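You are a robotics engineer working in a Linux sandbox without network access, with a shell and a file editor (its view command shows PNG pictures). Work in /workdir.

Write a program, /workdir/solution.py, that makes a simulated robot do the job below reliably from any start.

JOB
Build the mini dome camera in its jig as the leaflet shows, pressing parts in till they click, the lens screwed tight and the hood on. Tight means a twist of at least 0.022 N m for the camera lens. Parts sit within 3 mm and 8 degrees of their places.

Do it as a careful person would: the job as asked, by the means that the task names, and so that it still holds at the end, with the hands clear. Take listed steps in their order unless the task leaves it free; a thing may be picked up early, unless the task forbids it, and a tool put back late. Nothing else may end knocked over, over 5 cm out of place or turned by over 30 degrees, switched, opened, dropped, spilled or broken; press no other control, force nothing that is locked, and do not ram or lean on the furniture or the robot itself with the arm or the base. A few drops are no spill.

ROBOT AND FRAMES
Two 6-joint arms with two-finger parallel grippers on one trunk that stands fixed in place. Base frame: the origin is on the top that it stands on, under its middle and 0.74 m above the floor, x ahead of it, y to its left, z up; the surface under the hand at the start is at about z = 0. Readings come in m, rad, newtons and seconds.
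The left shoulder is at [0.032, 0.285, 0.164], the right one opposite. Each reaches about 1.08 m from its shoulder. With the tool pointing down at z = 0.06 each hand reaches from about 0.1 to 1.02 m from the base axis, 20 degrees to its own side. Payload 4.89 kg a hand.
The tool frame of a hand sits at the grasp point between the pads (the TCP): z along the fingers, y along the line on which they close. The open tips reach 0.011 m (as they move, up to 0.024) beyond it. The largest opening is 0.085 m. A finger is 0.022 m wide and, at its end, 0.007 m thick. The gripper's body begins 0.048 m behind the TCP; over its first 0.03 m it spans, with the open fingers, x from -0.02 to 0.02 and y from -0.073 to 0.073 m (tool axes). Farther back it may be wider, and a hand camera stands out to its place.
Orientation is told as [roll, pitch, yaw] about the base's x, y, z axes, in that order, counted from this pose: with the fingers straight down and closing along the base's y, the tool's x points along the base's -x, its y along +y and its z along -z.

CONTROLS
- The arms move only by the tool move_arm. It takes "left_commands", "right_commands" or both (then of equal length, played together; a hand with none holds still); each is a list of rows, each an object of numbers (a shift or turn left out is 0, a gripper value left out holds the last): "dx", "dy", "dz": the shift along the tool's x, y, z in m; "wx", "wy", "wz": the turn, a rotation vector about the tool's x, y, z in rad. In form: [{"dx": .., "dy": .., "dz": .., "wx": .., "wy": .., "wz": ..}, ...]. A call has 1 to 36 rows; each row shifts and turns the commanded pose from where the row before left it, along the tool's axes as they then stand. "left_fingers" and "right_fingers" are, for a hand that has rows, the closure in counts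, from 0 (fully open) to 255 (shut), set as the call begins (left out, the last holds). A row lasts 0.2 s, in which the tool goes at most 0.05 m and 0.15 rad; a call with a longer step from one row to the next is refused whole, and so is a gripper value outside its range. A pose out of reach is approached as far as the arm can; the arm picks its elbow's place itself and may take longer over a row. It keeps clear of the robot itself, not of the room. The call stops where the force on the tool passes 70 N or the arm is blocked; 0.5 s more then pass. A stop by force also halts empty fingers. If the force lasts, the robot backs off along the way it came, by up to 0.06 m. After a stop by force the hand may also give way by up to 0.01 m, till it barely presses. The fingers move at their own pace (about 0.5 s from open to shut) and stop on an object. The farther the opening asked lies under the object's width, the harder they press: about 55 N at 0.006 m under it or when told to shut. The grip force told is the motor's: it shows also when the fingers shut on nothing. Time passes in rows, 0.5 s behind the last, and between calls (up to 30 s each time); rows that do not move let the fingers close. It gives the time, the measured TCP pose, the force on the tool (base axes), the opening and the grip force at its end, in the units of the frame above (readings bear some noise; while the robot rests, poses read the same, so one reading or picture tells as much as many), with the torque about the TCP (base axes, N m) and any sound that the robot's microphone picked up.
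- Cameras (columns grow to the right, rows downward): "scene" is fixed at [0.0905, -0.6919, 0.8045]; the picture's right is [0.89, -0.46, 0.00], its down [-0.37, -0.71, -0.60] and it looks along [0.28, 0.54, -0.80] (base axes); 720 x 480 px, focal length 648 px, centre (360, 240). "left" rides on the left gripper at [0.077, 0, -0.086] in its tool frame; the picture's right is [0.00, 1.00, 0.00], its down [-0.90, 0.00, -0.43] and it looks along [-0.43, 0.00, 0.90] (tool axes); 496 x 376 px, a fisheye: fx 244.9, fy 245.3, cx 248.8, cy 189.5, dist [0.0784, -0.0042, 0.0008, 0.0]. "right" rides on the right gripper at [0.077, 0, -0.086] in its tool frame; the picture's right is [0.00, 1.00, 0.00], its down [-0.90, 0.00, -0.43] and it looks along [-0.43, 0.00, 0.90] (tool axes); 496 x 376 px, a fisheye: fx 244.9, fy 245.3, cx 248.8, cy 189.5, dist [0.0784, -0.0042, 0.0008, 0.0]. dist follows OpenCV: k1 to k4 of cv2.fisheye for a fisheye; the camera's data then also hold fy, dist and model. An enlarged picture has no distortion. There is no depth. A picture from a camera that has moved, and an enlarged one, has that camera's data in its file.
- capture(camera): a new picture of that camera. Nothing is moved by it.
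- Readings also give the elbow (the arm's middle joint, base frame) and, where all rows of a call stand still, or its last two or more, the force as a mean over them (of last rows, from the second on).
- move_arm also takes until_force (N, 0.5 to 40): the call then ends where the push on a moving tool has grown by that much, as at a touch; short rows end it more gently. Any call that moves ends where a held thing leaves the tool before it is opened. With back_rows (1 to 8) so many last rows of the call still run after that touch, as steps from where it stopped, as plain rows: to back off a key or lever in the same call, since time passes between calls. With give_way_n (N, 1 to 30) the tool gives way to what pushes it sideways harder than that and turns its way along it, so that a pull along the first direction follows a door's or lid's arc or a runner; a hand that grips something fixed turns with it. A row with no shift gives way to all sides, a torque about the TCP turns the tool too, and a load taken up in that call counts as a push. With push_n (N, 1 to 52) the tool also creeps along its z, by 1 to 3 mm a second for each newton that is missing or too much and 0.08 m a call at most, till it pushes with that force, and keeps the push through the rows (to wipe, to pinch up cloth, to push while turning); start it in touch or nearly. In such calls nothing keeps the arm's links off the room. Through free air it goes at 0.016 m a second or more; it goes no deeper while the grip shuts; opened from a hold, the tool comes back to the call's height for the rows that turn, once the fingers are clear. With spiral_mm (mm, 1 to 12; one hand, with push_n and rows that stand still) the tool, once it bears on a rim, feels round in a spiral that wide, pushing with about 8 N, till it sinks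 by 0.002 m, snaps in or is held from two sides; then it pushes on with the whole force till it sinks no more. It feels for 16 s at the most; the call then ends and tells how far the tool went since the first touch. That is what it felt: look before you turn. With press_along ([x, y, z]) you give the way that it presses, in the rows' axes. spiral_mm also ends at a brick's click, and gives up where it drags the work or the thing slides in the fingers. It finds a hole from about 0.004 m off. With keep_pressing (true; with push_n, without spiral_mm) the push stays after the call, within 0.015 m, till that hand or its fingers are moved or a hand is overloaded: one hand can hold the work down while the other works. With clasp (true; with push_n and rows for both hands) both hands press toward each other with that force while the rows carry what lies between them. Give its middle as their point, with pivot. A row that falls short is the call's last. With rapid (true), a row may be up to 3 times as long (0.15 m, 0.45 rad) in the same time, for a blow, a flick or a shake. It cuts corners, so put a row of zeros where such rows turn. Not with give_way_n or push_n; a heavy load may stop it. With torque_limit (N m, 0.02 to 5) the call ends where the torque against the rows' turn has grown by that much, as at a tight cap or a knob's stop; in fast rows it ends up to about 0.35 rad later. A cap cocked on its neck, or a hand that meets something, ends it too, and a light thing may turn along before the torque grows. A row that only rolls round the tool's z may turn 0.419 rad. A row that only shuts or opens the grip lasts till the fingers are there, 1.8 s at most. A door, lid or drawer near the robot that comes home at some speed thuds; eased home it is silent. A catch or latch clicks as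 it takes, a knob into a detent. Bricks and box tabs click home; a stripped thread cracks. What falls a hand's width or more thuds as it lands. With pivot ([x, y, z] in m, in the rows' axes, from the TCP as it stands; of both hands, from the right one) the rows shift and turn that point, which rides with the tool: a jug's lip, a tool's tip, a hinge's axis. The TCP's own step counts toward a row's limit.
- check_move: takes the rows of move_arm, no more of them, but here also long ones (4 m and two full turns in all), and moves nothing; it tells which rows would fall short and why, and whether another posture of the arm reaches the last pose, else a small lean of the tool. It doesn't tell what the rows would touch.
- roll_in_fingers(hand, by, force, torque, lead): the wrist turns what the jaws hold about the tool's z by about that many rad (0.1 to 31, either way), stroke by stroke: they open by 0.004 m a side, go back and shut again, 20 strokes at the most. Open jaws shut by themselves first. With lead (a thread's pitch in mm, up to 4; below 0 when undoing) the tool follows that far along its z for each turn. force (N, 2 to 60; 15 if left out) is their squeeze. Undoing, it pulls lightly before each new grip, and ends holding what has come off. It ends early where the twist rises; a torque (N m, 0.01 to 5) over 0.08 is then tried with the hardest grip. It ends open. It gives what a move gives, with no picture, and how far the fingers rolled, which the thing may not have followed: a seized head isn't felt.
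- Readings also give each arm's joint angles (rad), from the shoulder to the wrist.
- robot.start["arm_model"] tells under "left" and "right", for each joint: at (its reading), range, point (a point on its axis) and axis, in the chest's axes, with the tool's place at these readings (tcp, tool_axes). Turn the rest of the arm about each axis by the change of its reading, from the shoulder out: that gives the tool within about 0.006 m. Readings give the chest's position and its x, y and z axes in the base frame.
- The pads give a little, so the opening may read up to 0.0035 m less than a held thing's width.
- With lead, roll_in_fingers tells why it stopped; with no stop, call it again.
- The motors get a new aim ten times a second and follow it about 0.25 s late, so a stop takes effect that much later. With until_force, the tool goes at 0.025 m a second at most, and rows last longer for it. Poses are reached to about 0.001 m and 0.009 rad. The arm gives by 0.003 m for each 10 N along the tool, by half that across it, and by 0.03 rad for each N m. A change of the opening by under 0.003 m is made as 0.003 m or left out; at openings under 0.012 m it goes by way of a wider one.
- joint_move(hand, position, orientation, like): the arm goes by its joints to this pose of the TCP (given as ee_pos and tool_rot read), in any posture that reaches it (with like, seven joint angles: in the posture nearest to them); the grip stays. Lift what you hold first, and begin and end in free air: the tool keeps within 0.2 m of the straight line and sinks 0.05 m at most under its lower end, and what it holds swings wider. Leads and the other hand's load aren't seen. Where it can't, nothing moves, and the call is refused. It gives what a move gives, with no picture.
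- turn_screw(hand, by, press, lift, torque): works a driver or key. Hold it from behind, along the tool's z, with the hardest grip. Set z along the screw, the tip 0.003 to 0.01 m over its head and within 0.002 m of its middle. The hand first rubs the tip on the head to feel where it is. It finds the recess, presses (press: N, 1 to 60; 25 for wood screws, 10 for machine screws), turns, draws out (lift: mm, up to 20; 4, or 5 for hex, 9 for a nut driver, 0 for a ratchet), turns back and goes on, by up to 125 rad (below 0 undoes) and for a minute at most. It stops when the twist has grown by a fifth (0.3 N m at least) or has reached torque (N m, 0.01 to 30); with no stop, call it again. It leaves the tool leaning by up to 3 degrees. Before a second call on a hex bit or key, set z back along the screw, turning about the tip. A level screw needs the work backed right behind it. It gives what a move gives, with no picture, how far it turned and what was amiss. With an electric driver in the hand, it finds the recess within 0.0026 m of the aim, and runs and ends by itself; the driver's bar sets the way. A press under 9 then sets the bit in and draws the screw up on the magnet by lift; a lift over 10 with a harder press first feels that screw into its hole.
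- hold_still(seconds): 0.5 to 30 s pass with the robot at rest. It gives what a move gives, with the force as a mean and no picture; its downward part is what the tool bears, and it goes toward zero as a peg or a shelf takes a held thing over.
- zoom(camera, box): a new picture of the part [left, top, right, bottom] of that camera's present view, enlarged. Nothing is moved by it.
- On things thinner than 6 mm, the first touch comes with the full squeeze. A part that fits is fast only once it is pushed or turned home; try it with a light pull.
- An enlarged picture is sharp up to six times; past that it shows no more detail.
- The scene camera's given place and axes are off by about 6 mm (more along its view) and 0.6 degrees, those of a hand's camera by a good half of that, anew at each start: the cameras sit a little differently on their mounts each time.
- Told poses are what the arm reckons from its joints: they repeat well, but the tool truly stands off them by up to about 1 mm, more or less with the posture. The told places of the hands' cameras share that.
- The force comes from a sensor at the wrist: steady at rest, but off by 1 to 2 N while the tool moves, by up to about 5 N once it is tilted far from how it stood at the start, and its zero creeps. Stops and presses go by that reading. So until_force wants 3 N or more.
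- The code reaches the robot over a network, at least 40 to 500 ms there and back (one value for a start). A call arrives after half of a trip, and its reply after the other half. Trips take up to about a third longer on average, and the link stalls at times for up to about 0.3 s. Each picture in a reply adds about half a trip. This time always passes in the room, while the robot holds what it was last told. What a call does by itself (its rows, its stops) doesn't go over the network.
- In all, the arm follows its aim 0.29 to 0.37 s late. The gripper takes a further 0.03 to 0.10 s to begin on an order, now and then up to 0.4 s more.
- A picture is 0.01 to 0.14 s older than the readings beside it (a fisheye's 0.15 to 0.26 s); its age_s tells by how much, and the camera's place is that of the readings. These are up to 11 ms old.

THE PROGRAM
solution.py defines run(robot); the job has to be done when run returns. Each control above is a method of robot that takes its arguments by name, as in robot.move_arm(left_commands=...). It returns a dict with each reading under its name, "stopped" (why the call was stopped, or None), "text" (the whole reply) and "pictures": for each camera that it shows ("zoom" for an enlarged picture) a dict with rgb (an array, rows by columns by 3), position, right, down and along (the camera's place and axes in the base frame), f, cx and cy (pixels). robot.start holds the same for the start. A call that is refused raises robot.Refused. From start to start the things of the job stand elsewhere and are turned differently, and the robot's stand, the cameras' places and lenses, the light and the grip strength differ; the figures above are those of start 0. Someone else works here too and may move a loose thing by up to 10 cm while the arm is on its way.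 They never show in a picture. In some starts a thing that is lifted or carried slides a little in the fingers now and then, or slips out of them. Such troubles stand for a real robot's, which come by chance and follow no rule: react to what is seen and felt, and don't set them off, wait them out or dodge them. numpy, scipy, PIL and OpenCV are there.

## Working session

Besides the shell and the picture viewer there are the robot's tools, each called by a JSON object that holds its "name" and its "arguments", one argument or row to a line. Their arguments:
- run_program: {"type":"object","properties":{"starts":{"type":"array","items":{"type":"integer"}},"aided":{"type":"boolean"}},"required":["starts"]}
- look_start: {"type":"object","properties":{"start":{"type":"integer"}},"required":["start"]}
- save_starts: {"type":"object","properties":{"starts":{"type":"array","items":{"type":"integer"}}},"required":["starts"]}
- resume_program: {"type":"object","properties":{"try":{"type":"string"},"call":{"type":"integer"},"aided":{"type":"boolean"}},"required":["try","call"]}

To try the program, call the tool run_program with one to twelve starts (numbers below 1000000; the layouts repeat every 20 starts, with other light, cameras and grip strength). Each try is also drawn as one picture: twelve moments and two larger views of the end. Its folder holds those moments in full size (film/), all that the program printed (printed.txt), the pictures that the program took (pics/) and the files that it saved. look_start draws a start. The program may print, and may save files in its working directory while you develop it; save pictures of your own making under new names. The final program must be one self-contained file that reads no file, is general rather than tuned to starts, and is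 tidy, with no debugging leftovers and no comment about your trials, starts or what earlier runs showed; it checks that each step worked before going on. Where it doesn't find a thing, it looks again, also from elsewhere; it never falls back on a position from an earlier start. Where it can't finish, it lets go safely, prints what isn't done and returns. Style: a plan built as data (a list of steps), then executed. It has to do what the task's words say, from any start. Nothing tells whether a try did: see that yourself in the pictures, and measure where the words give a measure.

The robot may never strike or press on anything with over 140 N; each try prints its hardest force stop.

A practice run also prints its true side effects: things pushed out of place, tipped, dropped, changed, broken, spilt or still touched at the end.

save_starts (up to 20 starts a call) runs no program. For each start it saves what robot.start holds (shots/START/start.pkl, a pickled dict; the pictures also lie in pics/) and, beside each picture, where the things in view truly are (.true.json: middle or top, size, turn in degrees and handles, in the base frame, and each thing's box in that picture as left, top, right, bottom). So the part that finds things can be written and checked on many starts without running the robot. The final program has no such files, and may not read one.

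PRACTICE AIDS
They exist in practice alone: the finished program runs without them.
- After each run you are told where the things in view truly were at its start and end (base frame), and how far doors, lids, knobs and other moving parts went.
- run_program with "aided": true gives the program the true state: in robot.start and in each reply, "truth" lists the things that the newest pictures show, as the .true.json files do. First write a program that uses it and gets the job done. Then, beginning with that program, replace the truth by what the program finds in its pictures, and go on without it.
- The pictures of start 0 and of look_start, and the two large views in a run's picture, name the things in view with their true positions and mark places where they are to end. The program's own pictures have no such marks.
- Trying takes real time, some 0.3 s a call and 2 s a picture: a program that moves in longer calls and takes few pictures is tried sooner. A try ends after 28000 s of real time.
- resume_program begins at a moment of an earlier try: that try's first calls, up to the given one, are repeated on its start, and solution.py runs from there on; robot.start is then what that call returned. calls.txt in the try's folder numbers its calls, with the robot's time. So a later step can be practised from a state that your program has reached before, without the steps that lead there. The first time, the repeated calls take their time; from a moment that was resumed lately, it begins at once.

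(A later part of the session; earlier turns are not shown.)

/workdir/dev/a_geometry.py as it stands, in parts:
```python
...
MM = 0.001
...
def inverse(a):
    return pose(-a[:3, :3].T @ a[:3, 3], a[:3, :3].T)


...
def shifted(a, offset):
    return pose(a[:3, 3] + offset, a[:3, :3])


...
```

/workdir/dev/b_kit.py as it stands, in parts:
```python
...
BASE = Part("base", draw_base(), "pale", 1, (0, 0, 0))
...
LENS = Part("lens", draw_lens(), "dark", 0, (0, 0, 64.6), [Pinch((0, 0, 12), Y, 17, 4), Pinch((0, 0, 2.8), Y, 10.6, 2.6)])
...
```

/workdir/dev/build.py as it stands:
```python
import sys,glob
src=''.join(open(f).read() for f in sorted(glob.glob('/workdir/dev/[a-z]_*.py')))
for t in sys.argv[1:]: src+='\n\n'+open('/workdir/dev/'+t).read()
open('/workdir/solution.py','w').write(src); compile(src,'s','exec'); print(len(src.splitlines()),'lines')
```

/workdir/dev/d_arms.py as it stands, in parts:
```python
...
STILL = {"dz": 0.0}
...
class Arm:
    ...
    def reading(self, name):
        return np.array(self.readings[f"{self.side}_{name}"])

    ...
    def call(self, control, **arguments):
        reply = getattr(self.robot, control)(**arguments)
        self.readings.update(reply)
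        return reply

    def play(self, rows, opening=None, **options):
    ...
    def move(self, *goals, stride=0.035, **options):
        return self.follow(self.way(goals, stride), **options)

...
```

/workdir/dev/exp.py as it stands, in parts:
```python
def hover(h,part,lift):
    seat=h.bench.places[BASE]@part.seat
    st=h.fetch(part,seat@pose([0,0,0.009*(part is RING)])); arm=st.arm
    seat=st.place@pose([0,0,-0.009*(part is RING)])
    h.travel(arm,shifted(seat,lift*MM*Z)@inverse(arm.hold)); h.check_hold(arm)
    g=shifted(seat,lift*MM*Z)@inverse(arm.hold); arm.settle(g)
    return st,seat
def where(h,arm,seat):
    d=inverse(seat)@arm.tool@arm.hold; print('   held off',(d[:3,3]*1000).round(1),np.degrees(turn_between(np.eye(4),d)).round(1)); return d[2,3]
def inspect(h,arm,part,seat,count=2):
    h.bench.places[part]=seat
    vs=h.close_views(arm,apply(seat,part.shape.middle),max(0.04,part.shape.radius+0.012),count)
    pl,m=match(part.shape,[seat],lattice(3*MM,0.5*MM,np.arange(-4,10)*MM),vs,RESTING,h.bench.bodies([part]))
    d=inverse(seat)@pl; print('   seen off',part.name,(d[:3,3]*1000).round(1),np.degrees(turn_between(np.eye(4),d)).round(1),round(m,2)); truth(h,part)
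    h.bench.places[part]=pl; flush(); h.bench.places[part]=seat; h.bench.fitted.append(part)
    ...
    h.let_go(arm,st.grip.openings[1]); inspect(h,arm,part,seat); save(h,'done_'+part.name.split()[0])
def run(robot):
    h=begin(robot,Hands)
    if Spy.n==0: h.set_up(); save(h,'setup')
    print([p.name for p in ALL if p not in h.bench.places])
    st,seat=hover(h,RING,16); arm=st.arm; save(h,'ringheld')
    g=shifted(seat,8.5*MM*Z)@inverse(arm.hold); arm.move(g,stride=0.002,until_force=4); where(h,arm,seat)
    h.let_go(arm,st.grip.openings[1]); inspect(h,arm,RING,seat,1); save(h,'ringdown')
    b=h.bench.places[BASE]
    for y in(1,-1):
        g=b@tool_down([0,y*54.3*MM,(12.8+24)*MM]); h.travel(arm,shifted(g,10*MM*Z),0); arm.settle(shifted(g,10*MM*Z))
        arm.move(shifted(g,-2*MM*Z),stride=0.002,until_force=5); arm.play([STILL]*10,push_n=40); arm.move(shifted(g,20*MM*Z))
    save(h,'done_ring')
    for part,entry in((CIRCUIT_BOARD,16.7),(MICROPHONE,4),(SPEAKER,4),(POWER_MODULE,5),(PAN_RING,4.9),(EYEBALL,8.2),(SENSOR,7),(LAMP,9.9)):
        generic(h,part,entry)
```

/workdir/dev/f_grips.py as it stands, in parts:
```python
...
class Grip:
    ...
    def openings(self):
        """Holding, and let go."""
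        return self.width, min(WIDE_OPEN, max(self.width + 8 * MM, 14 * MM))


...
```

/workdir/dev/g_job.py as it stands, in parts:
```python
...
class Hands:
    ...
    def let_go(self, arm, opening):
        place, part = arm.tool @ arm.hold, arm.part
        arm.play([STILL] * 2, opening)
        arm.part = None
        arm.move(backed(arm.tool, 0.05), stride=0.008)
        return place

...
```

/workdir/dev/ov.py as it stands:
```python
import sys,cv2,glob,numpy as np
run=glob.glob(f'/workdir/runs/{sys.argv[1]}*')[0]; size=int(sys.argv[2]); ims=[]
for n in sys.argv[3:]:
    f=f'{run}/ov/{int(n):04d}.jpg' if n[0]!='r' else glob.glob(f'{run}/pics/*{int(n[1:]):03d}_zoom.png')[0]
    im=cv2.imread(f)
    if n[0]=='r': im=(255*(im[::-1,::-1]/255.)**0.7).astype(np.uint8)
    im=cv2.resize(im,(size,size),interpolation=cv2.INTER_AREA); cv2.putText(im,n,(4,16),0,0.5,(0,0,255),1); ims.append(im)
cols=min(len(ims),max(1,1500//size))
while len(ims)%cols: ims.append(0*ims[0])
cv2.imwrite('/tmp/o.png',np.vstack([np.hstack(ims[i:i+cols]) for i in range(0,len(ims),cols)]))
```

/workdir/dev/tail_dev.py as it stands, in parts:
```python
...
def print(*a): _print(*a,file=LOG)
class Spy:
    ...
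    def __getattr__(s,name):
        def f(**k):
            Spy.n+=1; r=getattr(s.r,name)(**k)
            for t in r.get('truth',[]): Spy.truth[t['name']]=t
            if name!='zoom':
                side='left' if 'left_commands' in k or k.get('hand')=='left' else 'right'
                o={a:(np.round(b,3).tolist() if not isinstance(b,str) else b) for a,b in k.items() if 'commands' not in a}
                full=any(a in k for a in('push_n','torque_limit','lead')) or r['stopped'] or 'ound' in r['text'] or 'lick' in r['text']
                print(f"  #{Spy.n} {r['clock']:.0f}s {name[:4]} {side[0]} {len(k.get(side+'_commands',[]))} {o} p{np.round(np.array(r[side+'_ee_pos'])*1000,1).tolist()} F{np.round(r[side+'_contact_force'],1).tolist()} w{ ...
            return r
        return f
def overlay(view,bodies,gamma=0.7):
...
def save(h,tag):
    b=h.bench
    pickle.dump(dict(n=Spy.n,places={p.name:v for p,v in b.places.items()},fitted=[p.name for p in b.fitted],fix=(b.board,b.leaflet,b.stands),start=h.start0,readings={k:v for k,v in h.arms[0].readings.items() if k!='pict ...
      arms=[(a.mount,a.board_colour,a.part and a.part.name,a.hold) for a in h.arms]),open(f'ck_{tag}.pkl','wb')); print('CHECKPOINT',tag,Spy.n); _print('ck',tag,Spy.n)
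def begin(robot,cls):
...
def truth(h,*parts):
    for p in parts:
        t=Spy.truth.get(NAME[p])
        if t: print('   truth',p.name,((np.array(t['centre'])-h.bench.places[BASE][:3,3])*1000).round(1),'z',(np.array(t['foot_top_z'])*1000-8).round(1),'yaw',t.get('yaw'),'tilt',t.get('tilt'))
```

```bash
cd /workdir/runs/011_start5; grep -m1 push_n log.txt | cut -c1-1200; echo; sed -n '36,$p' log.txt | grep -E "push_n|\|\||^hold|held off|seen off|truth|taker|CHECK" | python3 -c "
import sys,re
for l in sys.stdin:
    l=l.rstrip()
    if '||' in l:
        a,b=l.split('||'); b=re.sub(r'(clock|left_\w+( angles| force)?|right_\w+( angles| force)?|chest \w+): [\[\]\d.,\- e]+','',b); l=a+'||'+b
    print(l[:420])
"
```

```text
  #62 151s move l 10 {'push_n': 40} p[295.2, -16.0, 43.2] F[-6.5, 9.3, 39.0] w0.0 g35 || clock: 150.8

CHECKPOINT setup 34
hold sealing ring [-0.5 -0.1  0.1  0.5  1.3 -0. ] 0.66
CHECKPOINT ringheld 50
   held off [-0.2 -0.1  8.8] [-0.5 -0.  -0.5]
   seen off sealing ring [-0.6  0.1 -1.3] [-0.3  1.6  2.1] 0.55
   truth sealing ring [ 0.  -0.9 12. ] z [10. 13.] yaw -171.0 tilt 0
CHECKPOINT ringdown 55
  #62 151s move l 10 {'push_n': 40} p[295.2, -16.0, 43.2] F[-6.5, 9.3, 39.0] w0.0 g35 || 
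  #70 166s move l 10 {'push_n': 40} p[296.0, -124.3, 43.8] F[-7.8, 9.1, 41.8] w0.0 g36 || 
CHECKPOINT done_ring 71
hold circuit board [-0.6  0.  -0.1  0.   0.7 -0.4] 0.79
CHECKPOINT held_circuit 86
   held off [ 0.3 -0.3 21.5] [-0.  -0.1 -0.1]
  #87 208s move r 14 {'until_force': 5} p[324.3, -70.9, 53.9] F[-0.3, -0.2, 1.0] w16.1 g30 || 
   held off [-0.4 -0.7  0.3] [-0.  -0.1  0.1]
  #88 211s move r 10 {'push_n': 25, 'press_along': [0.138, -0.001, 0.99]} p[324.9, -70.2, 52.5] F[-3.3, -3.5, 24.8] w16.1 g30 || 
   held off [ 0.2  0.1 -1.2] [ 0.  -0.3 -0. ]
  #89 214s move r 10 {'push_n': 48, 'press_along': [0.138, -0.001, 0.99]} p[325.7, -69.7, 48.8] F[-4.3, -7.0, 47.1] w16.1 g30 || 
   held off [ 1.3  0.6 -5.1] [ 0.  -0.7 -0. ]
   seen off circuit board [-0.3  0.5  0.6] [-0.3  0.2  2. ] 0.71
   truth circuit board [ 0.   1.1 22. ] z [15. 29.] yaw -88.0 tilt 0
CHECKPOINT done_circuit 95
hold microphone [ 0.5 -0.   0.3 -0.   0.8 -0.2] 0.59
taker sees [-0.4  0.3  0.1] 0.65
hold microphone [ 0.2  0.3  0.1  0.3  5.6 -0. ] 0.53
CHECKPOINT held_microphone 127
   held off [0.7 0.8 9.5] [ 0.2 -0.2  0.2]
  #128 328s move r 8 {'until_force': 5} p[318.7, -48.8, 57.9] F[-0.2, -0.8, 2.1] w7.7 g44 || 
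   held off [-0.  -0.1  1.6] [-0.1  0.1 -0.4]
  #129 330s move r 10 {'push_n': 25, 'press_along': [0.094, -0.004, 0.996]} p[319.2, -48.0, 55.5] F[-5.3, -3.8, 25.4] w7.7 g44 || 
   held off [ 0.9 -0.6 -0.8] [-0.1 -0.  -0.3]
  #130 333s move r 10 {'push_n': 48, 'press_along': [0.094, -0.004, 0.996]} p[319.4, -47.9, 51.5] F[-9.5, -6.6, 48.1] w7.7 g44 || 
   held off [ 1.1 -0.8 -4.8] [-0.2 -0.3 -0.3]
   seen off microphone [-0.1 -0.3  0.9] [-1.4  1.  -0.4] 0.72
   truth microphone [24.  23.1 24. ] z [17. 31.] yaw -165.0 tilt 0
CHECKPOINT done_microphone 136
hold speaker [ 0.3 -0.   0.4  0.1  3.   0. ] 0.42
CHECKPOINT held_speaker 154
   held off [ 0.  -0.   8.4] [ 0.1 -0.2 -0.3]
  #155 392s move l 7 {'until_force': 5} p[293.7, -36.0, 57.1] F[0.0, -0.4, 1.6] w12.0 g26 || 
   held off [-0.  -0.1  1.6] [0.  0.2 0.1]
  #156 395s move l 10 {'push_n': 25, 'press_along': [0.049, 0.0, 0.999]} p[294.7, -36.4, 51.9] F[-2.2, 4.5, 24.2] w11.5 g26 || 
   held off [ 1.1  0.4 -3.6] [ 0.  -0.1 -0. ]
  #157 398s move l 10 {'push_n': 48, 'press_along': [0.049, 0.0, 0.999]} p[294.9, -36.8, 51.4] F[-6.0, 9.6, 47.9] w11.5 g26 || 
   held off [ 1.5  0.2 -4.1] [-0.1 -0.1 -0.1]
   seen off speaker [ 1.1  1.3 -0. ] [ 4.3 -0.9 -0.8] 0.59
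   truth speaker [ 1.  33.1 23. ] z [17. 30.] yaw -33.0 tilt 0
CHECKPOINT done_speaker 163
hold power module [-0.2  0.1  0.4  0.2  3.5 -0.3] 0.71
taker sees [-0.5  0.3  0. ] 0.69
hold power module [-0.2  0.3  0.   0.2  2.8  0.3] 0.57
CHECKPOINT held_power 194
   held off [-0.3  0.3 10.2] [ 0.3 -0.1 -0. ]
  #195 486s move r 8 {'until_force': 5} p[294.2, -104.0, 58.1] F[0.4, -0.4, 2.5] w6.0 g43 || 
   held off [-0.   0.3  1. ] [-0.1  0.2 -0. ]
  #196 489s move r 10 {'push_n': 25, 'press_along': [0.043, 0.0, 0.999]} p[294.9, -104.0, 56.2] F[-0.3, -3.9, 24.6] w6.0 g42 || 
   held off [ 0.6  0.4 -0.9] [-0.   0.3 -0. ]
  #197 492s move r 10 {'push_n': 48, 'press_along': [0.043, 0.0, 0.999]} p[295.0, -103.9, 55.4] F[-6.0, -8.5, 46.9] w6.0 g42 || 
   held off [ 1.   0.4 -1.6] [-0.1 -0.3 -0. ]
   seen off power module [ 0.9  0.  -0.9] [-0.6  0.2  0.6] 0.82
   truth power module [  1.  -33.9  24. ] z [16. 33.] yaw 91.0 tilt 0
CHECKPOINT done_power 203
hold pan ring [ 0.2  0.2  0.3 -0.1  0.4 -0. ] 0.68
CHECKPOINT held_pan 221
   held off [-1.4 -0.1 10. ] [0.3 0.4 0.4]
  #222 539s move r 8 {'until_force': 5} p[295.7, -69.9, 67.3] F[0.1, -0.8, 1.0] w46.1 g34 || 
   held off [0.6 0.1 1.1] [-0.  -0.  -0.1]
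  #223 542s move r 10 {'push_n': 25, 'press_along': [0.002, 0.009, 1.0]} p[296.2, -69.6, 66.9] F[-3.5, -3.4, 24.6] w46.1 g34 || 
   held off [1.1 0.5 0.7] [ 0.1 -0.1 -0.1]
  #224 545s move r 10 {'push_n': 48, 'press_along': [0.002, 0.009, 1.0]} p[296.8, -69.6, 61.4] F[-6.1, -9.3, 48.9] w46.1 g35 || 
   held off [ 1.8  0.6 -4.8] [ 0.3 -0.3 -0. ]
   seen off pan ring [ 0.9  0.2 -0.1] [-0.1 -0.1 -0.2] 0.68
   truth pan ring [ 1.   0.1 42. ] z [26. 57.] yaw -90.0 tilt 0
CHECKPOINT done_pan 230
hold eyeball [ 0.4 -0.4  0.2 -0.2  0.3  0.1] 0.69
CHECKPOINT held_eyeball 248
   held off [ 0.3 -0.2 13.3] [-0.  -0.1  0.1]
  #249 601s move r 10 {'until_force': 5} p[295.1, -69.2, 76.2] F[-0.1, -1.2, 0.8] w37.9 g26 || 
   held off [-0.5 -0.6  1.1] [-0.  -0.1  0.1]
  #250 604s move r 10 {'push_n': 25, 'press_along': [0.005, 0.0, 1.0]} p[295.5, -69.5, 75.1] F[-3.2, -7.3, 25.0] w37.9 g26 || 
   held off [-1.  -0.3  0. ] [ 0.1 -0.   0.1]
  #251 606s move r 10 {'push_n': 48, 'press_along': [0.005, 0.0, 1.0]} p[295.5, -68.1, 62.7] F[-8.0, -5.8, 49.0] w37.7 g26 || 
   held off [ -1.   -1.7 -12.4] [-0.  -0.   0.1]
   seen off eyeball [-0.3 -0.2  0.3] [ 0.4 -0.2 -0.3] 0.68
   truth eyeball [ 1.   1.1 47. ] z [32. 61.] yaw 90.0 tilt 0
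CHECKPOINT done_eyeball 257
hold image sensor [ 0.3 -0.   0.2  0.  -1.2 -0.2] 0.59
CHECKPOINT held_image 275
   held off [ 0.1 -0.2 12.3] [-0.2  0.2  0.2]
  #276 655s move r 9 {'until_force': 5} p[295.7, -69.7, 98.4] F[0.1, -0.4, 1.1] w14.4 g35 || 
   held off [0.1 0.3 2.1] [ 0.1 -0.1  0.2]
  #277 658s move r 10 {'push_n': 25, 'press_along': [-0.024, 0.002, 1.0]} p[296.2, -69.4, 97.1] F[-5.2, -5.6, 25.1] w14.4 g34 || 
   held off [0.6 0.6 0.8] [ 0.1 -0.2  0.2]
  #278 660s move r 10 {'push_n': 48, 'press_along': [-0.024, 0.002, 1.0]} p[296.8, -69.2, 93.1] F[-10.0, -7.3, 47.9] w14.4 g35 || 
   held off [ 1.6  0.8 -3.2] [ 0.1 -0.8  0.2]
   seen off image sensor [0.6 0.6 1.3] [ 0.5 -0.2  0.1] 0.77
   truth image sensor [ 1.   1.1 64. ] z [55. 72.] yaw -89.0 tilt 0
CHECKPOINT done_image 284
hold lamp ring [ 0.  -1.1  0.1 -1.6  0.8  0.3] 0.67
CHECKPOINT held_lamp 298
   held off [-0.2  0.2 14.8] [ 0.  -0.1  0.1]
  #299 722s move r 10 {'until_force': 5} p[293.1, -68.6, 96.2] F[-0.1, -0.7, 0.9] w28.3 g20 || 
   held off [0.4 0.4 0.7] [-0.1 -0.1  0.1]
  #300 725s move r 10 {'push_n': 25, 'press_along': [0.016, 0.033, 0.999]} p[293.3, -68.2, 95.7] F[-5.7, -4.2, 24.6] w28.3 g20 || 
   held off [0.7 0.3 0.2] [-0.7 -0.1 -0. ]
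  #301 728s move r 10 {'push_n': 48, 'press_along': [0.016, 0.033, 0.999]} p[293.5, -68.3, 95.6] F[-8.3, -5.8, 45.3] w28.8 g20 || 
   held off [0.9 0.2 0.1] [-0.6 -0.3 -0. ]
   seen off lamp ring [0.6 0.5 0.2] [-0.1  0.2  0.3] 0.79
   truth lamp ring [ 0.   1.1 64. ] z [61. 67.] yaw -60.0 tilt 0
CHECKPOINT done_lamp 307
```

```bash
cd /workdir/runs/011_start5; grep -A22 -m1 "#88 " log.txt | cut -c1-400; echo ....; grep -vE "^(left|right|chest|clock|  #|hold|check_hold|examine|CHECK|   )" log.txt | sort | uniq -c | sort -rn | cut -c1-300| head -30; grep -n -iE "^sound|click" log.txt | cut -c1-200
```

```text
  #88 211s move r 10 {'push_n': 25, 'press_along': [0.138, -0.001, 0.99]} p[324.9, -70.2, 52.5] F[-3.3, -3.5, 24.8] w16.1 g30 || clock: 210.8
left_ee_pos: [0.5989, 0.3508, 0.4996]
left_tool_rot: [-0.002, -0.002, -0.002]
left_contact_force: [-0.4, -0.3, 0.1]
left_mean force: [-0.39, -0.25, 0.07]
left_ft_torque: [0.04, -0.07, -0.01]
left_grip_width: 0.0852
left_gripper_force: 0.0
left_joint angles: [-0.122, 0.161, 0.0, 0.997, 1.157, 1.569, -0.126]
left_elbow: [0.1279, 0.4209, 0.584]
right_ee_pos: [0.3249, -0.0702, 0.0525]
right_tool_rot: [0.002, -0.141, -0.005]
right_contact_force: [-3.3, -3.5, 24.8]
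right_mean force: [-3.06, -3.32, 21.57]
right_ft_torque: [-0.09, 0.13, 0.05]
right_grip_width: 0.0161
right_gripper_force: 30.2
right_joint angles: [0.661, 0.12, 0.0, 2.342, 2.574, 1.656, 0.661]
right_elbow: [0.096, -0.3829, 0.5861]
right joints allow a turn about the tool's z of: [2.269, -3.665]
chest position: [-0.0, 0.0, 0.1641]
chest axes: [[1.0, 0.0, 0.0003], [0.0, 1.0, -0.0001], [-0.0003, 0.0001, 1.0]]
   held off [ 0.2  0.1 -1.2] [ 0.  -0.3 -0. ]
....
      7 heard: snap
      4 stopped in row 8 (right hand): the force on the tool changed by as much as was asked; the commanded pose now lies on the row's line, as far along as the tool got
      1 taker sees [-0.5  0.3  0. ] 0.69
      1 taker sees [-0.4  0.3  0.1] 0.65
      1 stopped in row 9 (right hand): the force on the tool changed by as much as was asked; the commanded pose now lies on the row's line, as far along as the tool got
      1 stopped in row 7 (left hand): the force on the tool changed by as much as was asked; the commanded pose now lies on the row's line, as far along as the tool got
      1 stopped in row 14 (right hand): the force on the tool changed by as much as was asked; the commanded pose now lies on the row's line, as far along as the tool got
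      1 stopped in row 10 (right hand): the force on the tool changed by as much as was asked; the commanded pose now lies on the row's line, as far along as the tool got
      1 set_up
      1 []
```

```bash
cd /workdir/runs/011_start5; grep -E "^heard|push_n|until_force.*\|\||CHECKPOINT done" log.txt | cut -c1-60; grep -A8 "#251 " log.txt | head -3|cut -c1-200;  grep -E "#25[1-4] |#9[0-2] " log.txt | cut -c1-160; python3 /workdir/dev/ov.py 011 370 $(grep -A1 "^check_hold" log.txt | grep -oE "#[0-9]+" | tr -d '#')
```

```text
  #62 151s move l 10 {'push_n': 40} p[295.2, -16.0, 43.2] F[
  #70 166s move l 10 {'push_n': 40} p[296.0, -124.3, 43.8] F
CHECKPOINT done_ring 71
  #87 208s move r 14 {'until_force': 5} p[324.3, -70.9, 53.9
  #88 211s move r 10 {'push_n': 25, 'press_along': [0.138, -
  #89 214s move r 10 {'push_n': 48, 'press_along': [0.138, -
CHECKPOINT done_circuit 95
  #128 328s move r 8 {'until_force': 5} p[318.7, -48.8, 57.9
  #129 330s move r 10 {'push_n': 25, 'press_along': [0.094, 
heard: snap
  #130 333s move r 10 {'push_n': 48, 'press_along': [0.094, 
CHECKPOINT done_microphone 136
  #155 392s move l 7 {'until_force': 5} p[293.7, -36.0, 57.1
  #156 395s move l 10 {'push_n': 25, 'press_along': [0.049, 
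heard: snap
  #157 398s move l 10 {'push_n': 48, 'press_along': [0.049, 
CHECKPOINT done_speaker 163
  #195 486s move r 8 {'until_force': 5} p[294.2, -104.0, 58.
  #196 489s move r 10 {'push_n': 25, 'press_along': [0.043, 
heard: snap
  #197 492s move r 10 {'push_n': 48, 'press_along': [0.043, 
heard: snap
CHECKPOINT done_power 203
  #222 539s move r 8 {'until_force': 5} p[295.7, -69.9, 67.3
  #223 542s move r 10 {'push_n': 25, 'press_along': [0.002, 
  #224 545s move r 10 {'push_n': 48, 'press_along': [0.002, 
heard: snap
CHECKPOINT done_pan 230
  #249 601s move r 10 {'until_force': 5} p[295.1, -69.2, 76.
  #250 604s move r 10 {'push_n': 25, 'press_along': [0.005, 
heard: snap
  #251 606s move r 10 {'push_n': 48, 'press_along': [0.005, 
CHECKPOINT done_eyeball 257
  #276 655s move r 9 {'until_force': 5} p[295.7, -69.7, 98.4
  #277 658s move r 10 {'push_n': 25, 'press_along': [-0.024,
heard: snap
  #278 660s move r 10 {'push_n': 48, 'press_along': [-0.024,
CHECKPOINT done_image 284
  #299 722s move r 10 {'until_force': 5} p[293.1, -68.6, 96.
  #300 725s move r 10 {'push_n': 25, 'press_along': [0.016, 
  #301 728s move r 10 {'push_n': 48, 'press_along': [0.016, 
CHECKPOINT done_lamp 307
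  #251 606s move r 10 {'push_n': 48, 'press_along': [0.005, 0.0, 1.0]} p[295.5, -68.1, 62.7] F[-8.0, -5.8, 49.0] w37.7 g26 || clock: 606.4
left_ee_pos: [0.5993, 0.3507, 0.4997]
left_tool_rot: [-0.003, -0.002, 0.002]
  #90 216s move r 2 {'right_fingers': 184} p[325.3, -69.9, 50.2] F[0.4, -0.3, 0.1] w24.0 g0 
  #91 219s move r 9 {} p[317.4, -71.3, 80.5] F[0.5, -0.2, -0.5] w24.0 g0 
  #92 221s move r 9 {'right_fingers': 0} p[275.3, -49.2, 140.3] F[1.3, 0.2, -0.3] w85.2 g0 
  #251 606s move r 10 {'push_n': 48, 'press_along': [0.005, 0.0, 1.0]} p[295.5, -68.1, 62.7] F[-8.0, -5.8, 49.0] w37.7 g26 || clock: 606.4
  #252 609s move r 2 {'right_fingers': 118} p[295.5, -68.2, 62.9] F[-0.5, -0.1, -0.4] w46.1 g0 
  #253 611s move r 9 {} p[294.6, -69.4, 94.4] F[-0.9, -0.8, -0.8] w46.1 g0 
  #254 615s move r 13 {'right_fingers': 0} p[275.3, -49.8, 166.5] F[0.8, -0.6, -0.9] w85.2 g0 
```

View /tmp/o.png

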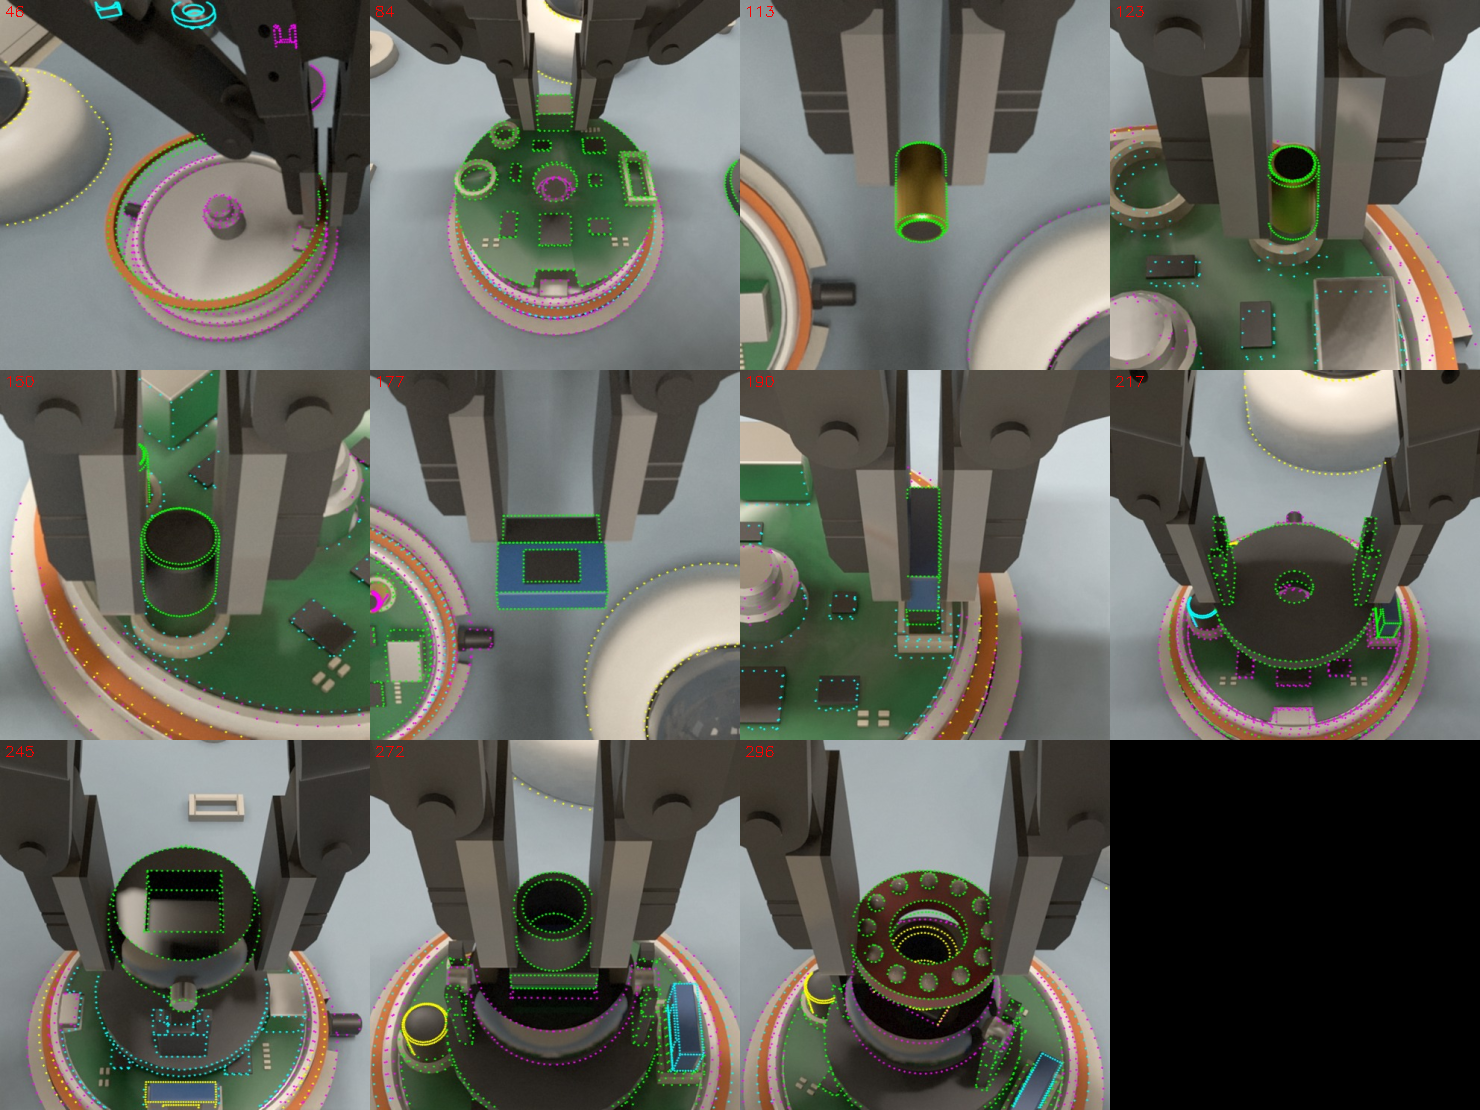

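```bash
cd /workdir
ls pics; ls runs/002_start0/pics runs/003_start0/pics runs/005_start0/pics | tr '\n' ' '; python3 -c "
import cv2
for n in ['la','lb']: print(cv2.imread(f'pics/{n}.png').shape)"
```

```text
a.png
b.png
c.png
la.png
lb.png
m0.png
m1.png
runs/002_start0/pics: 000_left.json 000_left.png 000_right.json 000_right.png 000_scene.json 000_scene.png 003_right.json 003_right.png 005_zoom.json 005_zoom.png 006_zoom.json 006_zoom.png 007_zoom.json 007_zoom.png 008_zoom.json 008_zoom.png  runs/003_start0/pics: 000_left.json 000_left.png 000_right.json 000_right.png 000_scene.json 000_scene.png 003_right.json 003_right.png 004_zoom.json 004_zoom.png 005_zoom.json 005_zoom.png 006_zoom.json 006_zoom.png 008_zoom.json 008_zoom.png 009_zoom.json 009_zoom.png 010_zoom.json 010_zoom.png 011_zoom.json 011_zoom.png 012_zoom.json 012_zoom.png 013_zoom.json 013_zoom.png 014_zoom.json 014_zoom.png 015_zoom.json 015_zoom.png 016_zoom.json 016_zoom.png 017_zoom.json 017_zoom.png 018_zoom.json 018_zoom.png 020_zoom.json 020_zoom.png  runs/005_start0/pics: 000_left.json 000_left.png 000_right.json 000_right.png 000_scene.json 000_scene.png 031_right.json 031_right.png 047_right.json 047_right.png 068_right.json 068_right.png (992, 1488, 3)
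(992, 1488, 3)
```

View /workdir/pics/la.png

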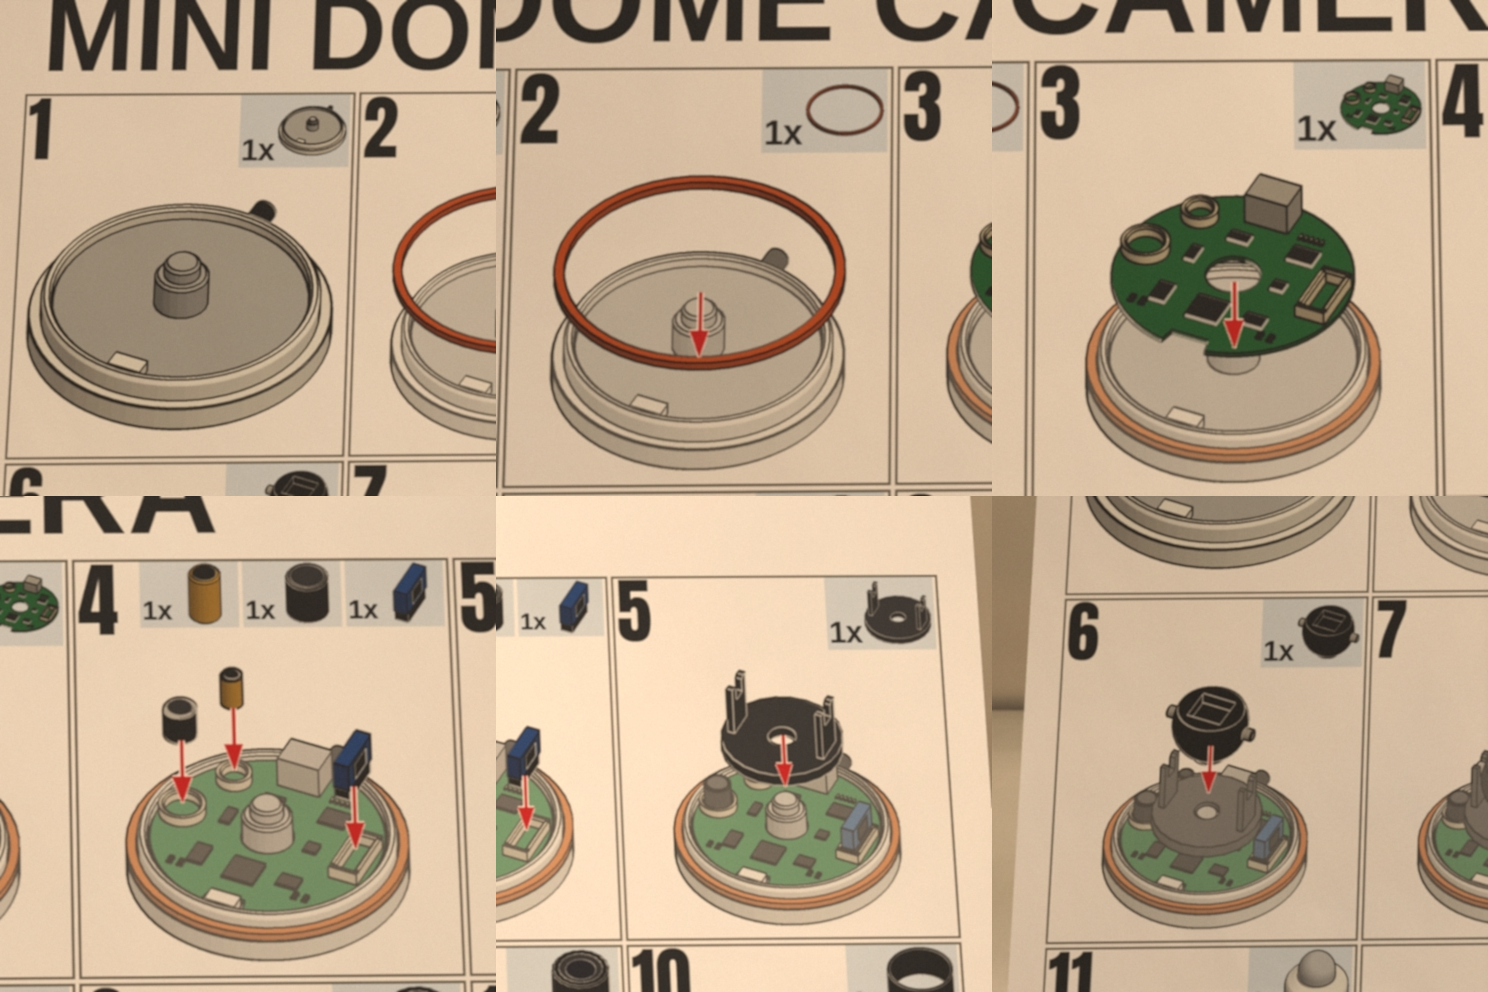

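```bash
cd /workdir/dev; python3 - <<'E'
s=open('tail_dev.py').read()
old=s[s.index("                full=any("):s.index("            return r\n")]
new='''                extra=[l for l in r['text'].splitlines() if not l.startswith(('left','right','chest','clock','truth'))]
                extra=' | '.join(extra).replace('the force on the tool changed by as much as was asked; the commanded pose now lies on the row\\'s line, as far along as the tool got','touch')
                o={a.replace(side+'_',''):b for a,b in o.items() if a not in('press_along','hand')}
                print(f"  #{Spy.n} {r['clock']:.0f}s {name[:4]} {side[0]} {len(k.get(side+'_commands',[]))} {o} p{np.round(np.array(r[side+'_ee_pos'])*1000,1).tolist()} F{np.round(r[side+'_contact_force'],1).tolist()} Tz{r[side+'_ft_torque'][2]} w{r[side+'_grip_width']*1000:.1f} g{r[side+'_gripper_force']:.0f}",('|| '+extra) if extra else '')
'''
s=s.replace(old,new); open('tail_dev.py','w').write(s)
s=open('exp.py').read()
s=s[:s.index('def run(robot)')]+'''def run(robot):
    h=begin(robot,Hands)
    st,seat=hover(h,LENS,12); arm=st.arm; save(h,'held_lens'); where(h,arm,seat)
    arm.move(shifted(seat,-1*MM*Z)@inverse(arm.hold),stride=0.002,until_force=4); z=where(h,arm,seat)
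    arm.play([STILL]*5,push_n=5); where(h,arm,seat); print(arm.readings['text']); save(h,'lens_on')
    for _ in range(3):
        arm.play([{'wz':0.14}]*5,push_n=4,torque_limit=0.03); where(h,arm,seat)
    for _ in range(3):
        r=arm.call('roll_in_fingers',hand=arm.side,by=6.28,torque=0.028,lead=1.0); where(h,arm,seat); truth(h,LENS)
        if 'tight' in r['text'] or 'twist' in r['text']: break
    print(r['text'])
    h.let_go(arm,st.grip.openings[1]); inspect(h,arm,LENS,seat); save(h,'done_lens')
'''
open('exp.py','w').write(s)
E
echo /workdir/runs/011_start5/ck_done_lamp.pkl > resume.txt; python3 build.py tail_dev.py exp.py
```

```text
1457 lines
```

{"name": "resume_program", "arguments": {
  "try": "011_start5",
  "call": 307,
  "aided": true
}}

```text
start 5: the program ran to its end; ended at 857 s after 34 calls; force stops 0; side effects: none; picture: runs/012_start5/film.png
truly, at the start (base frame, m): sealing ring middle [0.42, 0.215, 0.018], turned -90.0 degrees; infrared lamp ring middle [0.4, -0.25, 0.021], turned -90.0 degrees; dome liner middle [0.326, -0.35, 0.022], turned -78.0 degrees; round circuit board middle [0.42, 0.08, 0.025], turned -70.0 degrees; power module middle [0.52, 0.259, 0.003], turned -166.0 degrees; speaker middle [0.291, 0.076, 0.015], turned 6.0 degrees; microphone middle [0.313, 0.243, 0.012], turned -172.0 degrees; pan ring middle [0.305, -0.195, 0.024], turned -75.0 degrees; camera eyeball middle [0.484, -0.314, 0.022], turned 70.0 degrees; image sensor middle [0.49, -0.258, 0.017], turned -53.0 degrees; camera lens middle [0.493, 0.003, 0.016], turned 93.0 degrees; mini dome hood middle [0.446, -0.091, 0.047], turned 66.0 degrees; dome leaflet middle [0.629, -0.04, 0.133], turned -91.0 degrees; dome kit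 board middle [0.355, -0.07, 0.011], turned -90.0 degrees; mini dome base middle [0.302, -0.07, 0.024], turned -90.0 degrees; teal t-shirt middle [0.371, 0.614, 0.046], its own corners (two of the hem, then the upper outer ends) [[0.414, 0.712, 0.002], [0.395, 0.68, 0.001], [0.331, 0.71, 0.031], [0.346, 0.71, 0.004]], the middle of its top edge [0.35, 0.555, 0.079], 12% lying open
truly, at the end (base frame, m): sealing ring middle [0.296, -0.07, 0.02], turned -171.0 degrees; infrared lamp ring middle [0.296, -0.069, 0.072], turned -56.0 degrees; dome liner middle [0.326, -0.35, 0.022], turned -78.0 degrees; round circuit board middle [0.296, -0.07, 0.029], turned -89.0 degrees; power module middle [0.296, -0.104, 0.032], turned 91.0 degrees; speaker middle [0.295, -0.037, 0.03], turned -33.0 degrees; microphone middle [0.319, -0.046, 0.031], turned -165.0 degrees; pan ring middle [0.296, -0.07, 0.05], turned -90.0 degrees; camera eyeball middle [0.296, -0.07, 0.055], turned 90.0 degrees; image sensor middle [0.296, -0.07, 0.072], turned -89.0 degrees; camera lens middle [0.296, -0.07, 0.083], turned -151.0 degrees; mini dome hood middle [0.446, -0.091, 0.047], turned 66.0 degrees; mini dome base middle [0.303, -0.07, 0.024], turned -89.0 degrees; dome kit board middle [0.355, -0.07, 0.011], turned -90.0 degrees; dome leaflet middle [0.629, -0.04, 0.133], turned -91.0 degrees
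ck held_lens 327
ck lens_on 329
ck done_lens 341
```

```bash
cd /workdir/runs/012_start5; grep -vE "^(left|right|chest|clock)" log.txt | sed -n '/held_lens/,$p' | cut -c1-420; grep -E "^right" log.txt | tail -11
```

```text
CHECKPOINT held_lens 327
   held off [ 0.3  0.1 12.1] [ 0.1  0.2 -0.1]
  #328 794s move r 9 {'until_force': 4} p[294.0, -70.2, 107.7] F[-0.2, -0.4, 0.6] Tz0.02 w16.8 g27 || heard: pop | stopped in row 8 (right hand): touch
   held off [-0.2 -0.1  3. ] [ 0.1  0.2 -0.1]
  #329 796s move r 5 {'push_n': 5} p[294.1, -70.2, 107.6] F[-0.9, -1.1, 5.7] Tz0.02 w16.8 g27 
   held off [-0.3 -0.1  2.9] [ 0.1  0.2 -0.1]
CHECKPOINT lens_on 329
  #330 798s move r 5 {'push_n': 4, 'torque_limit': 0.03} p[294.5, -69.5, 107.5] F[0.0, -0.4, 2.3] Tz0.03 w16.8 g28 
   held off [-0.7 -0.1  2.8] [ -0.2   0.3 -40.1]
  #331 799s move r 5 {'push_n': 4, 'torque_limit': 0.03} p[294.6, -69.7, 107.5] F[1.0, 1.7, 2.0] Tz0.02 w16.8 g27 
   held off [-0.5  0.3  2.8] [ -1.2   0.5 -80.3]
  #332 801s move r 5 {'push_n': 4, 'torque_limit': 0.03} p[294.7, -69.7, 107.4] F[0.8, 1.2, 5.2] Tz0.0 w16.8 g28 
   held off [-0.3  0.2  2.7] [  -2.1    0.5 -120.2]
  #333 815s roll r 0 {'by': 6.28, 'torque': 0.028, 'lead': 1.0} p[295.5, -70.6, 107.3] F[-0.6, -0.4, 0.0] Tz0.03 w16.8 g44 || fingers rolled: 2.269 | strokes: 2 | stopped: it has come off its thread and is still held
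   held off [-1.1  1.3  2.6] [ -0.9   0.2 -72.2]
   truth lens [ 1.   0.1 75. ] z [67. 84.] yaw -147.0 tilt 1
  #334 831s roll r 0 {'by': 6.28, 'torque': 0.028, 'lead': 1.0} p[295.5, -69.4, 106.9] F[-0.6, -1.3, 0.1] Tz0.0 w16.8 g44 || fingers rolled: 4.189 | strokes: 2 | stopped: it has come off its thread and is still held
   held off [-0.6  0.5  2.2] [  -1.1    0.9 -130.6]
   truth lens [ 1.   0.1 75. ] z [67. 83.] yaw -25.0 tilt 1
  #335 845s roll r 0 {'by': 6.28, 'torque': 0.028, 'lead': 1.0} p[295.7, -69.7, 106.8] F[-0.5, -0.8, -0.1] Tz0.02 w16.8 g44 || fingers rolled: 2.182 | strokes: 2 | stopped: it has come off its thread and is still held
   held off [-1.4  0.7  2.1] [ -0.6   0.3 -76.5]
   truth lens [ 1.   0.1 75. ] z [67. 83.] yaw -151.0 tilt 1
fingers rolled: 2.182
strokes: 2
stopped: it has come off its thread and is still held
  #336 847s move r 2 {'fingers': 180} p[295.6, -69.7, 106.8] F[-0.2, -0.7, -0.4] Tz0.02 w25.7 g0 
  #337 849s move r 9 {} p[294.9, -69.1, 156.6] F[-0.2, -0.9, 0.1] Tz0.0 w25.7 g0 
  #338 854s move r 16 {'fingers': 0} p[275.0, -49.7, 191.5] F[0.7, -0.9, -1.1] Tz-0.01 w85.2 g0 
  #339 look right
  #340 857s move r 12 {'fingers': 0} p[315.2, -90.7, 192.7] F[-1.5, -1.3, 0.2] Tz-0.08 w85.2 g0 
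  #341 look right
   seen off lens [-1.1 -0.1  1.6] [ 0.3 -0.   2.2] 0.67
   truth lens [ 1.   0.1 75. ] z [67. 83.] yaw -151.0 tilt 0
CHECKPOINT done_lens 341
right_joint angles: [0.663, -0.03, 0.0, 2.26, 2.243, 1.581, 0.401]
right_elbow: [0.046, -0.422, 0.589]
right joints allow a turn about the tool's z of: [2.618, -3.316]
right_ee_pos: [0.2957, -0.0697, 0.1068]
right_tool_rot: [0.007, -0.012, -1.071]
right_contact_force: [-0.5, -0.8, -0.1]
right_ft_torque: [0.1, -0.03, 0.02]
right_grip_width: 0.0168
right_gripper_force: 44.0
right_joint angles: [0.663, -0.021, 0.0, 2.253, 2.236, 1.585, 1.735]
right_elbow: [0.0479, -0.4202, 0.589]
```

```bash
cd /workdir/dev; python3 - <<'E'
s=open('exp.py').read()
s=s[:s.index('def run(robot)')]+'''def run(robot):
    h=begin(robot,Hands); arm=next(a for a in h.arms if a.part); seat=h.bench.places[BASE]@LENS.seat
    for _ in range(4):
        r=arm.call('roll_in_fingers',hand=arm.side,by=31,torque=0.028,lead=0.5); where(h,arm,seat); truth(h,LENS)
        if 'come off' not in r['text']: break
    save(h,'rolled')
    arm.play([STILL]*3,0.025); sense=np.sign(arm.axes[5]@arm.rest[:3,2]); print('sense',sense,arm.reading('joint angles')[-1])
    arm.play([{'wz':-0.4}]*3); arm.play([STILL]*3,0.010); arm.call('hold_still',seconds=0.5); print(arm.reading('ft_torque')); truth(h,LENS)
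    for k in range(24):
        r=arm.play([{'wz':0.02 if k<12 else 0.08}]+[STILL]*2); truth(h,LENS)
        if 'heard' in r['text']: break
'''
open('exp.py','w').write(s)
E
echo /workdir/runs/012_start5/ck_lens_on.pkl > resume.txt; python3 build.py tail_dev.py exp.py; head -3 ../runs/012_start5/calls.txt; tail -2 ../runs/012_start5/calls.txt
```

```text
1456 lines
1 3.4 s move_arm
2 6.1 s move_arm
3 6.2 s zoom
340 857.0 s move_arm
341 857.0 s zoom
```

{"name": "resume_program", "arguments": {
  "try": "012_start5",
  "call": 329,
  "aided": true
}}

```text
start 5: the program ran to its end; ended at 926 s after 32 calls; force stops 0; side effects: md lens is still touched; picture: runs/013_start5/film.png
truly, at the start (base frame, m): sealing ring middle [0.42, 0.215, 0.018], turned -90.0 degrees; infrared lamp ring middle [0.4, -0.25, 0.021], turned -90.0 degrees; dome liner middle [0.326, -0.35, 0.022], turned -78.0 degrees; round circuit board middle [0.42, 0.08, 0.025], turned -70.0 degrees; power module middle [0.52, 0.259, 0.003], turned -166.0 degrees; speaker middle [0.291, 0.076, 0.015], turned 6.0 degrees; microphone middle [0.313, 0.243, 0.012], turned -172.0 degrees; pan ring middle [0.305, -0.195, 0.024], turned -75.0 degrees; camera eyeball middle [0.484, -0.314, 0.022], turned 70.0 degrees; image sensor middle [0.49, -0.258, 0.017], turned -53.0 degrees; camera lens middle [0.493, 0.003, 0.016], turned 93.0 degrees; mini dome hood middle [0.446, -0.091, 0.047], turned 66.0 degrees; dome leaflet middle [0.629, -0.04, 0.133], turned -91.0 degrees; dome kit board middle [0.355, -0.07, 0.011], turned -90.0 degrees; mini dome base middle [0.302, -0.07, 0.024], turned -90.0 degrees; teal t-shirt middle [0.371, 0.614, 0.046], its own corners (two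 of the hem, then the upper outer ends) [[0.414, 0.712, 0.002], [0.395, 0.68, 0.001], [0.331, 0.71, 0.031], [0.346, 0.71, 0.004]], the middle of its top edge [0.35, 0.555, 0.079], 12% lying open
truly, at the end (base frame, m): sealing ring middle [0.296, -0.069, 0.02], turned -178.0 degrees; infrared lamp ring middle [0.295, -0.069, 0.072], turned -114.0 degrees; dome liner middle [0.326, -0.35, 0.022], turned -78.0 degrees; round circuit board middle [0.296, -0.069, 0.029], turned -97.0 degrees; power module middle [0.292, -0.103, 0.032], turned 83.0 degrees; speaker middle [0.3, -0.037, 0.03], turned -41.0 degrees; microphone middle [0.322, -0.049, 0.031], turned -173.0 degrees; pan ring middle [0.296, -0.069, 0.05], turned -144.0 degrees; camera eyeball middle [0.296, -0.069, 0.055], turned 36.0 degrees; image sensor middle [0.296, -0.069, 0.072], turned -147.0 degrees; camera lens middle [0.296, -0.069, 0.082], turned 48.0 degrees; mini dome hood middle [0.446, -0.091, 0.047], turned 66.0 degrees; mini dome base middle [0.303, -0.07, 0.024], turned -97.0 degrees; dome kit board middle [0.355, -0.07, 0.011], turned -90.0 degrees; dome leaflet middle [0.629, -0.04, 0.133], turned -91.0 degrees
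ck rolled 333
```

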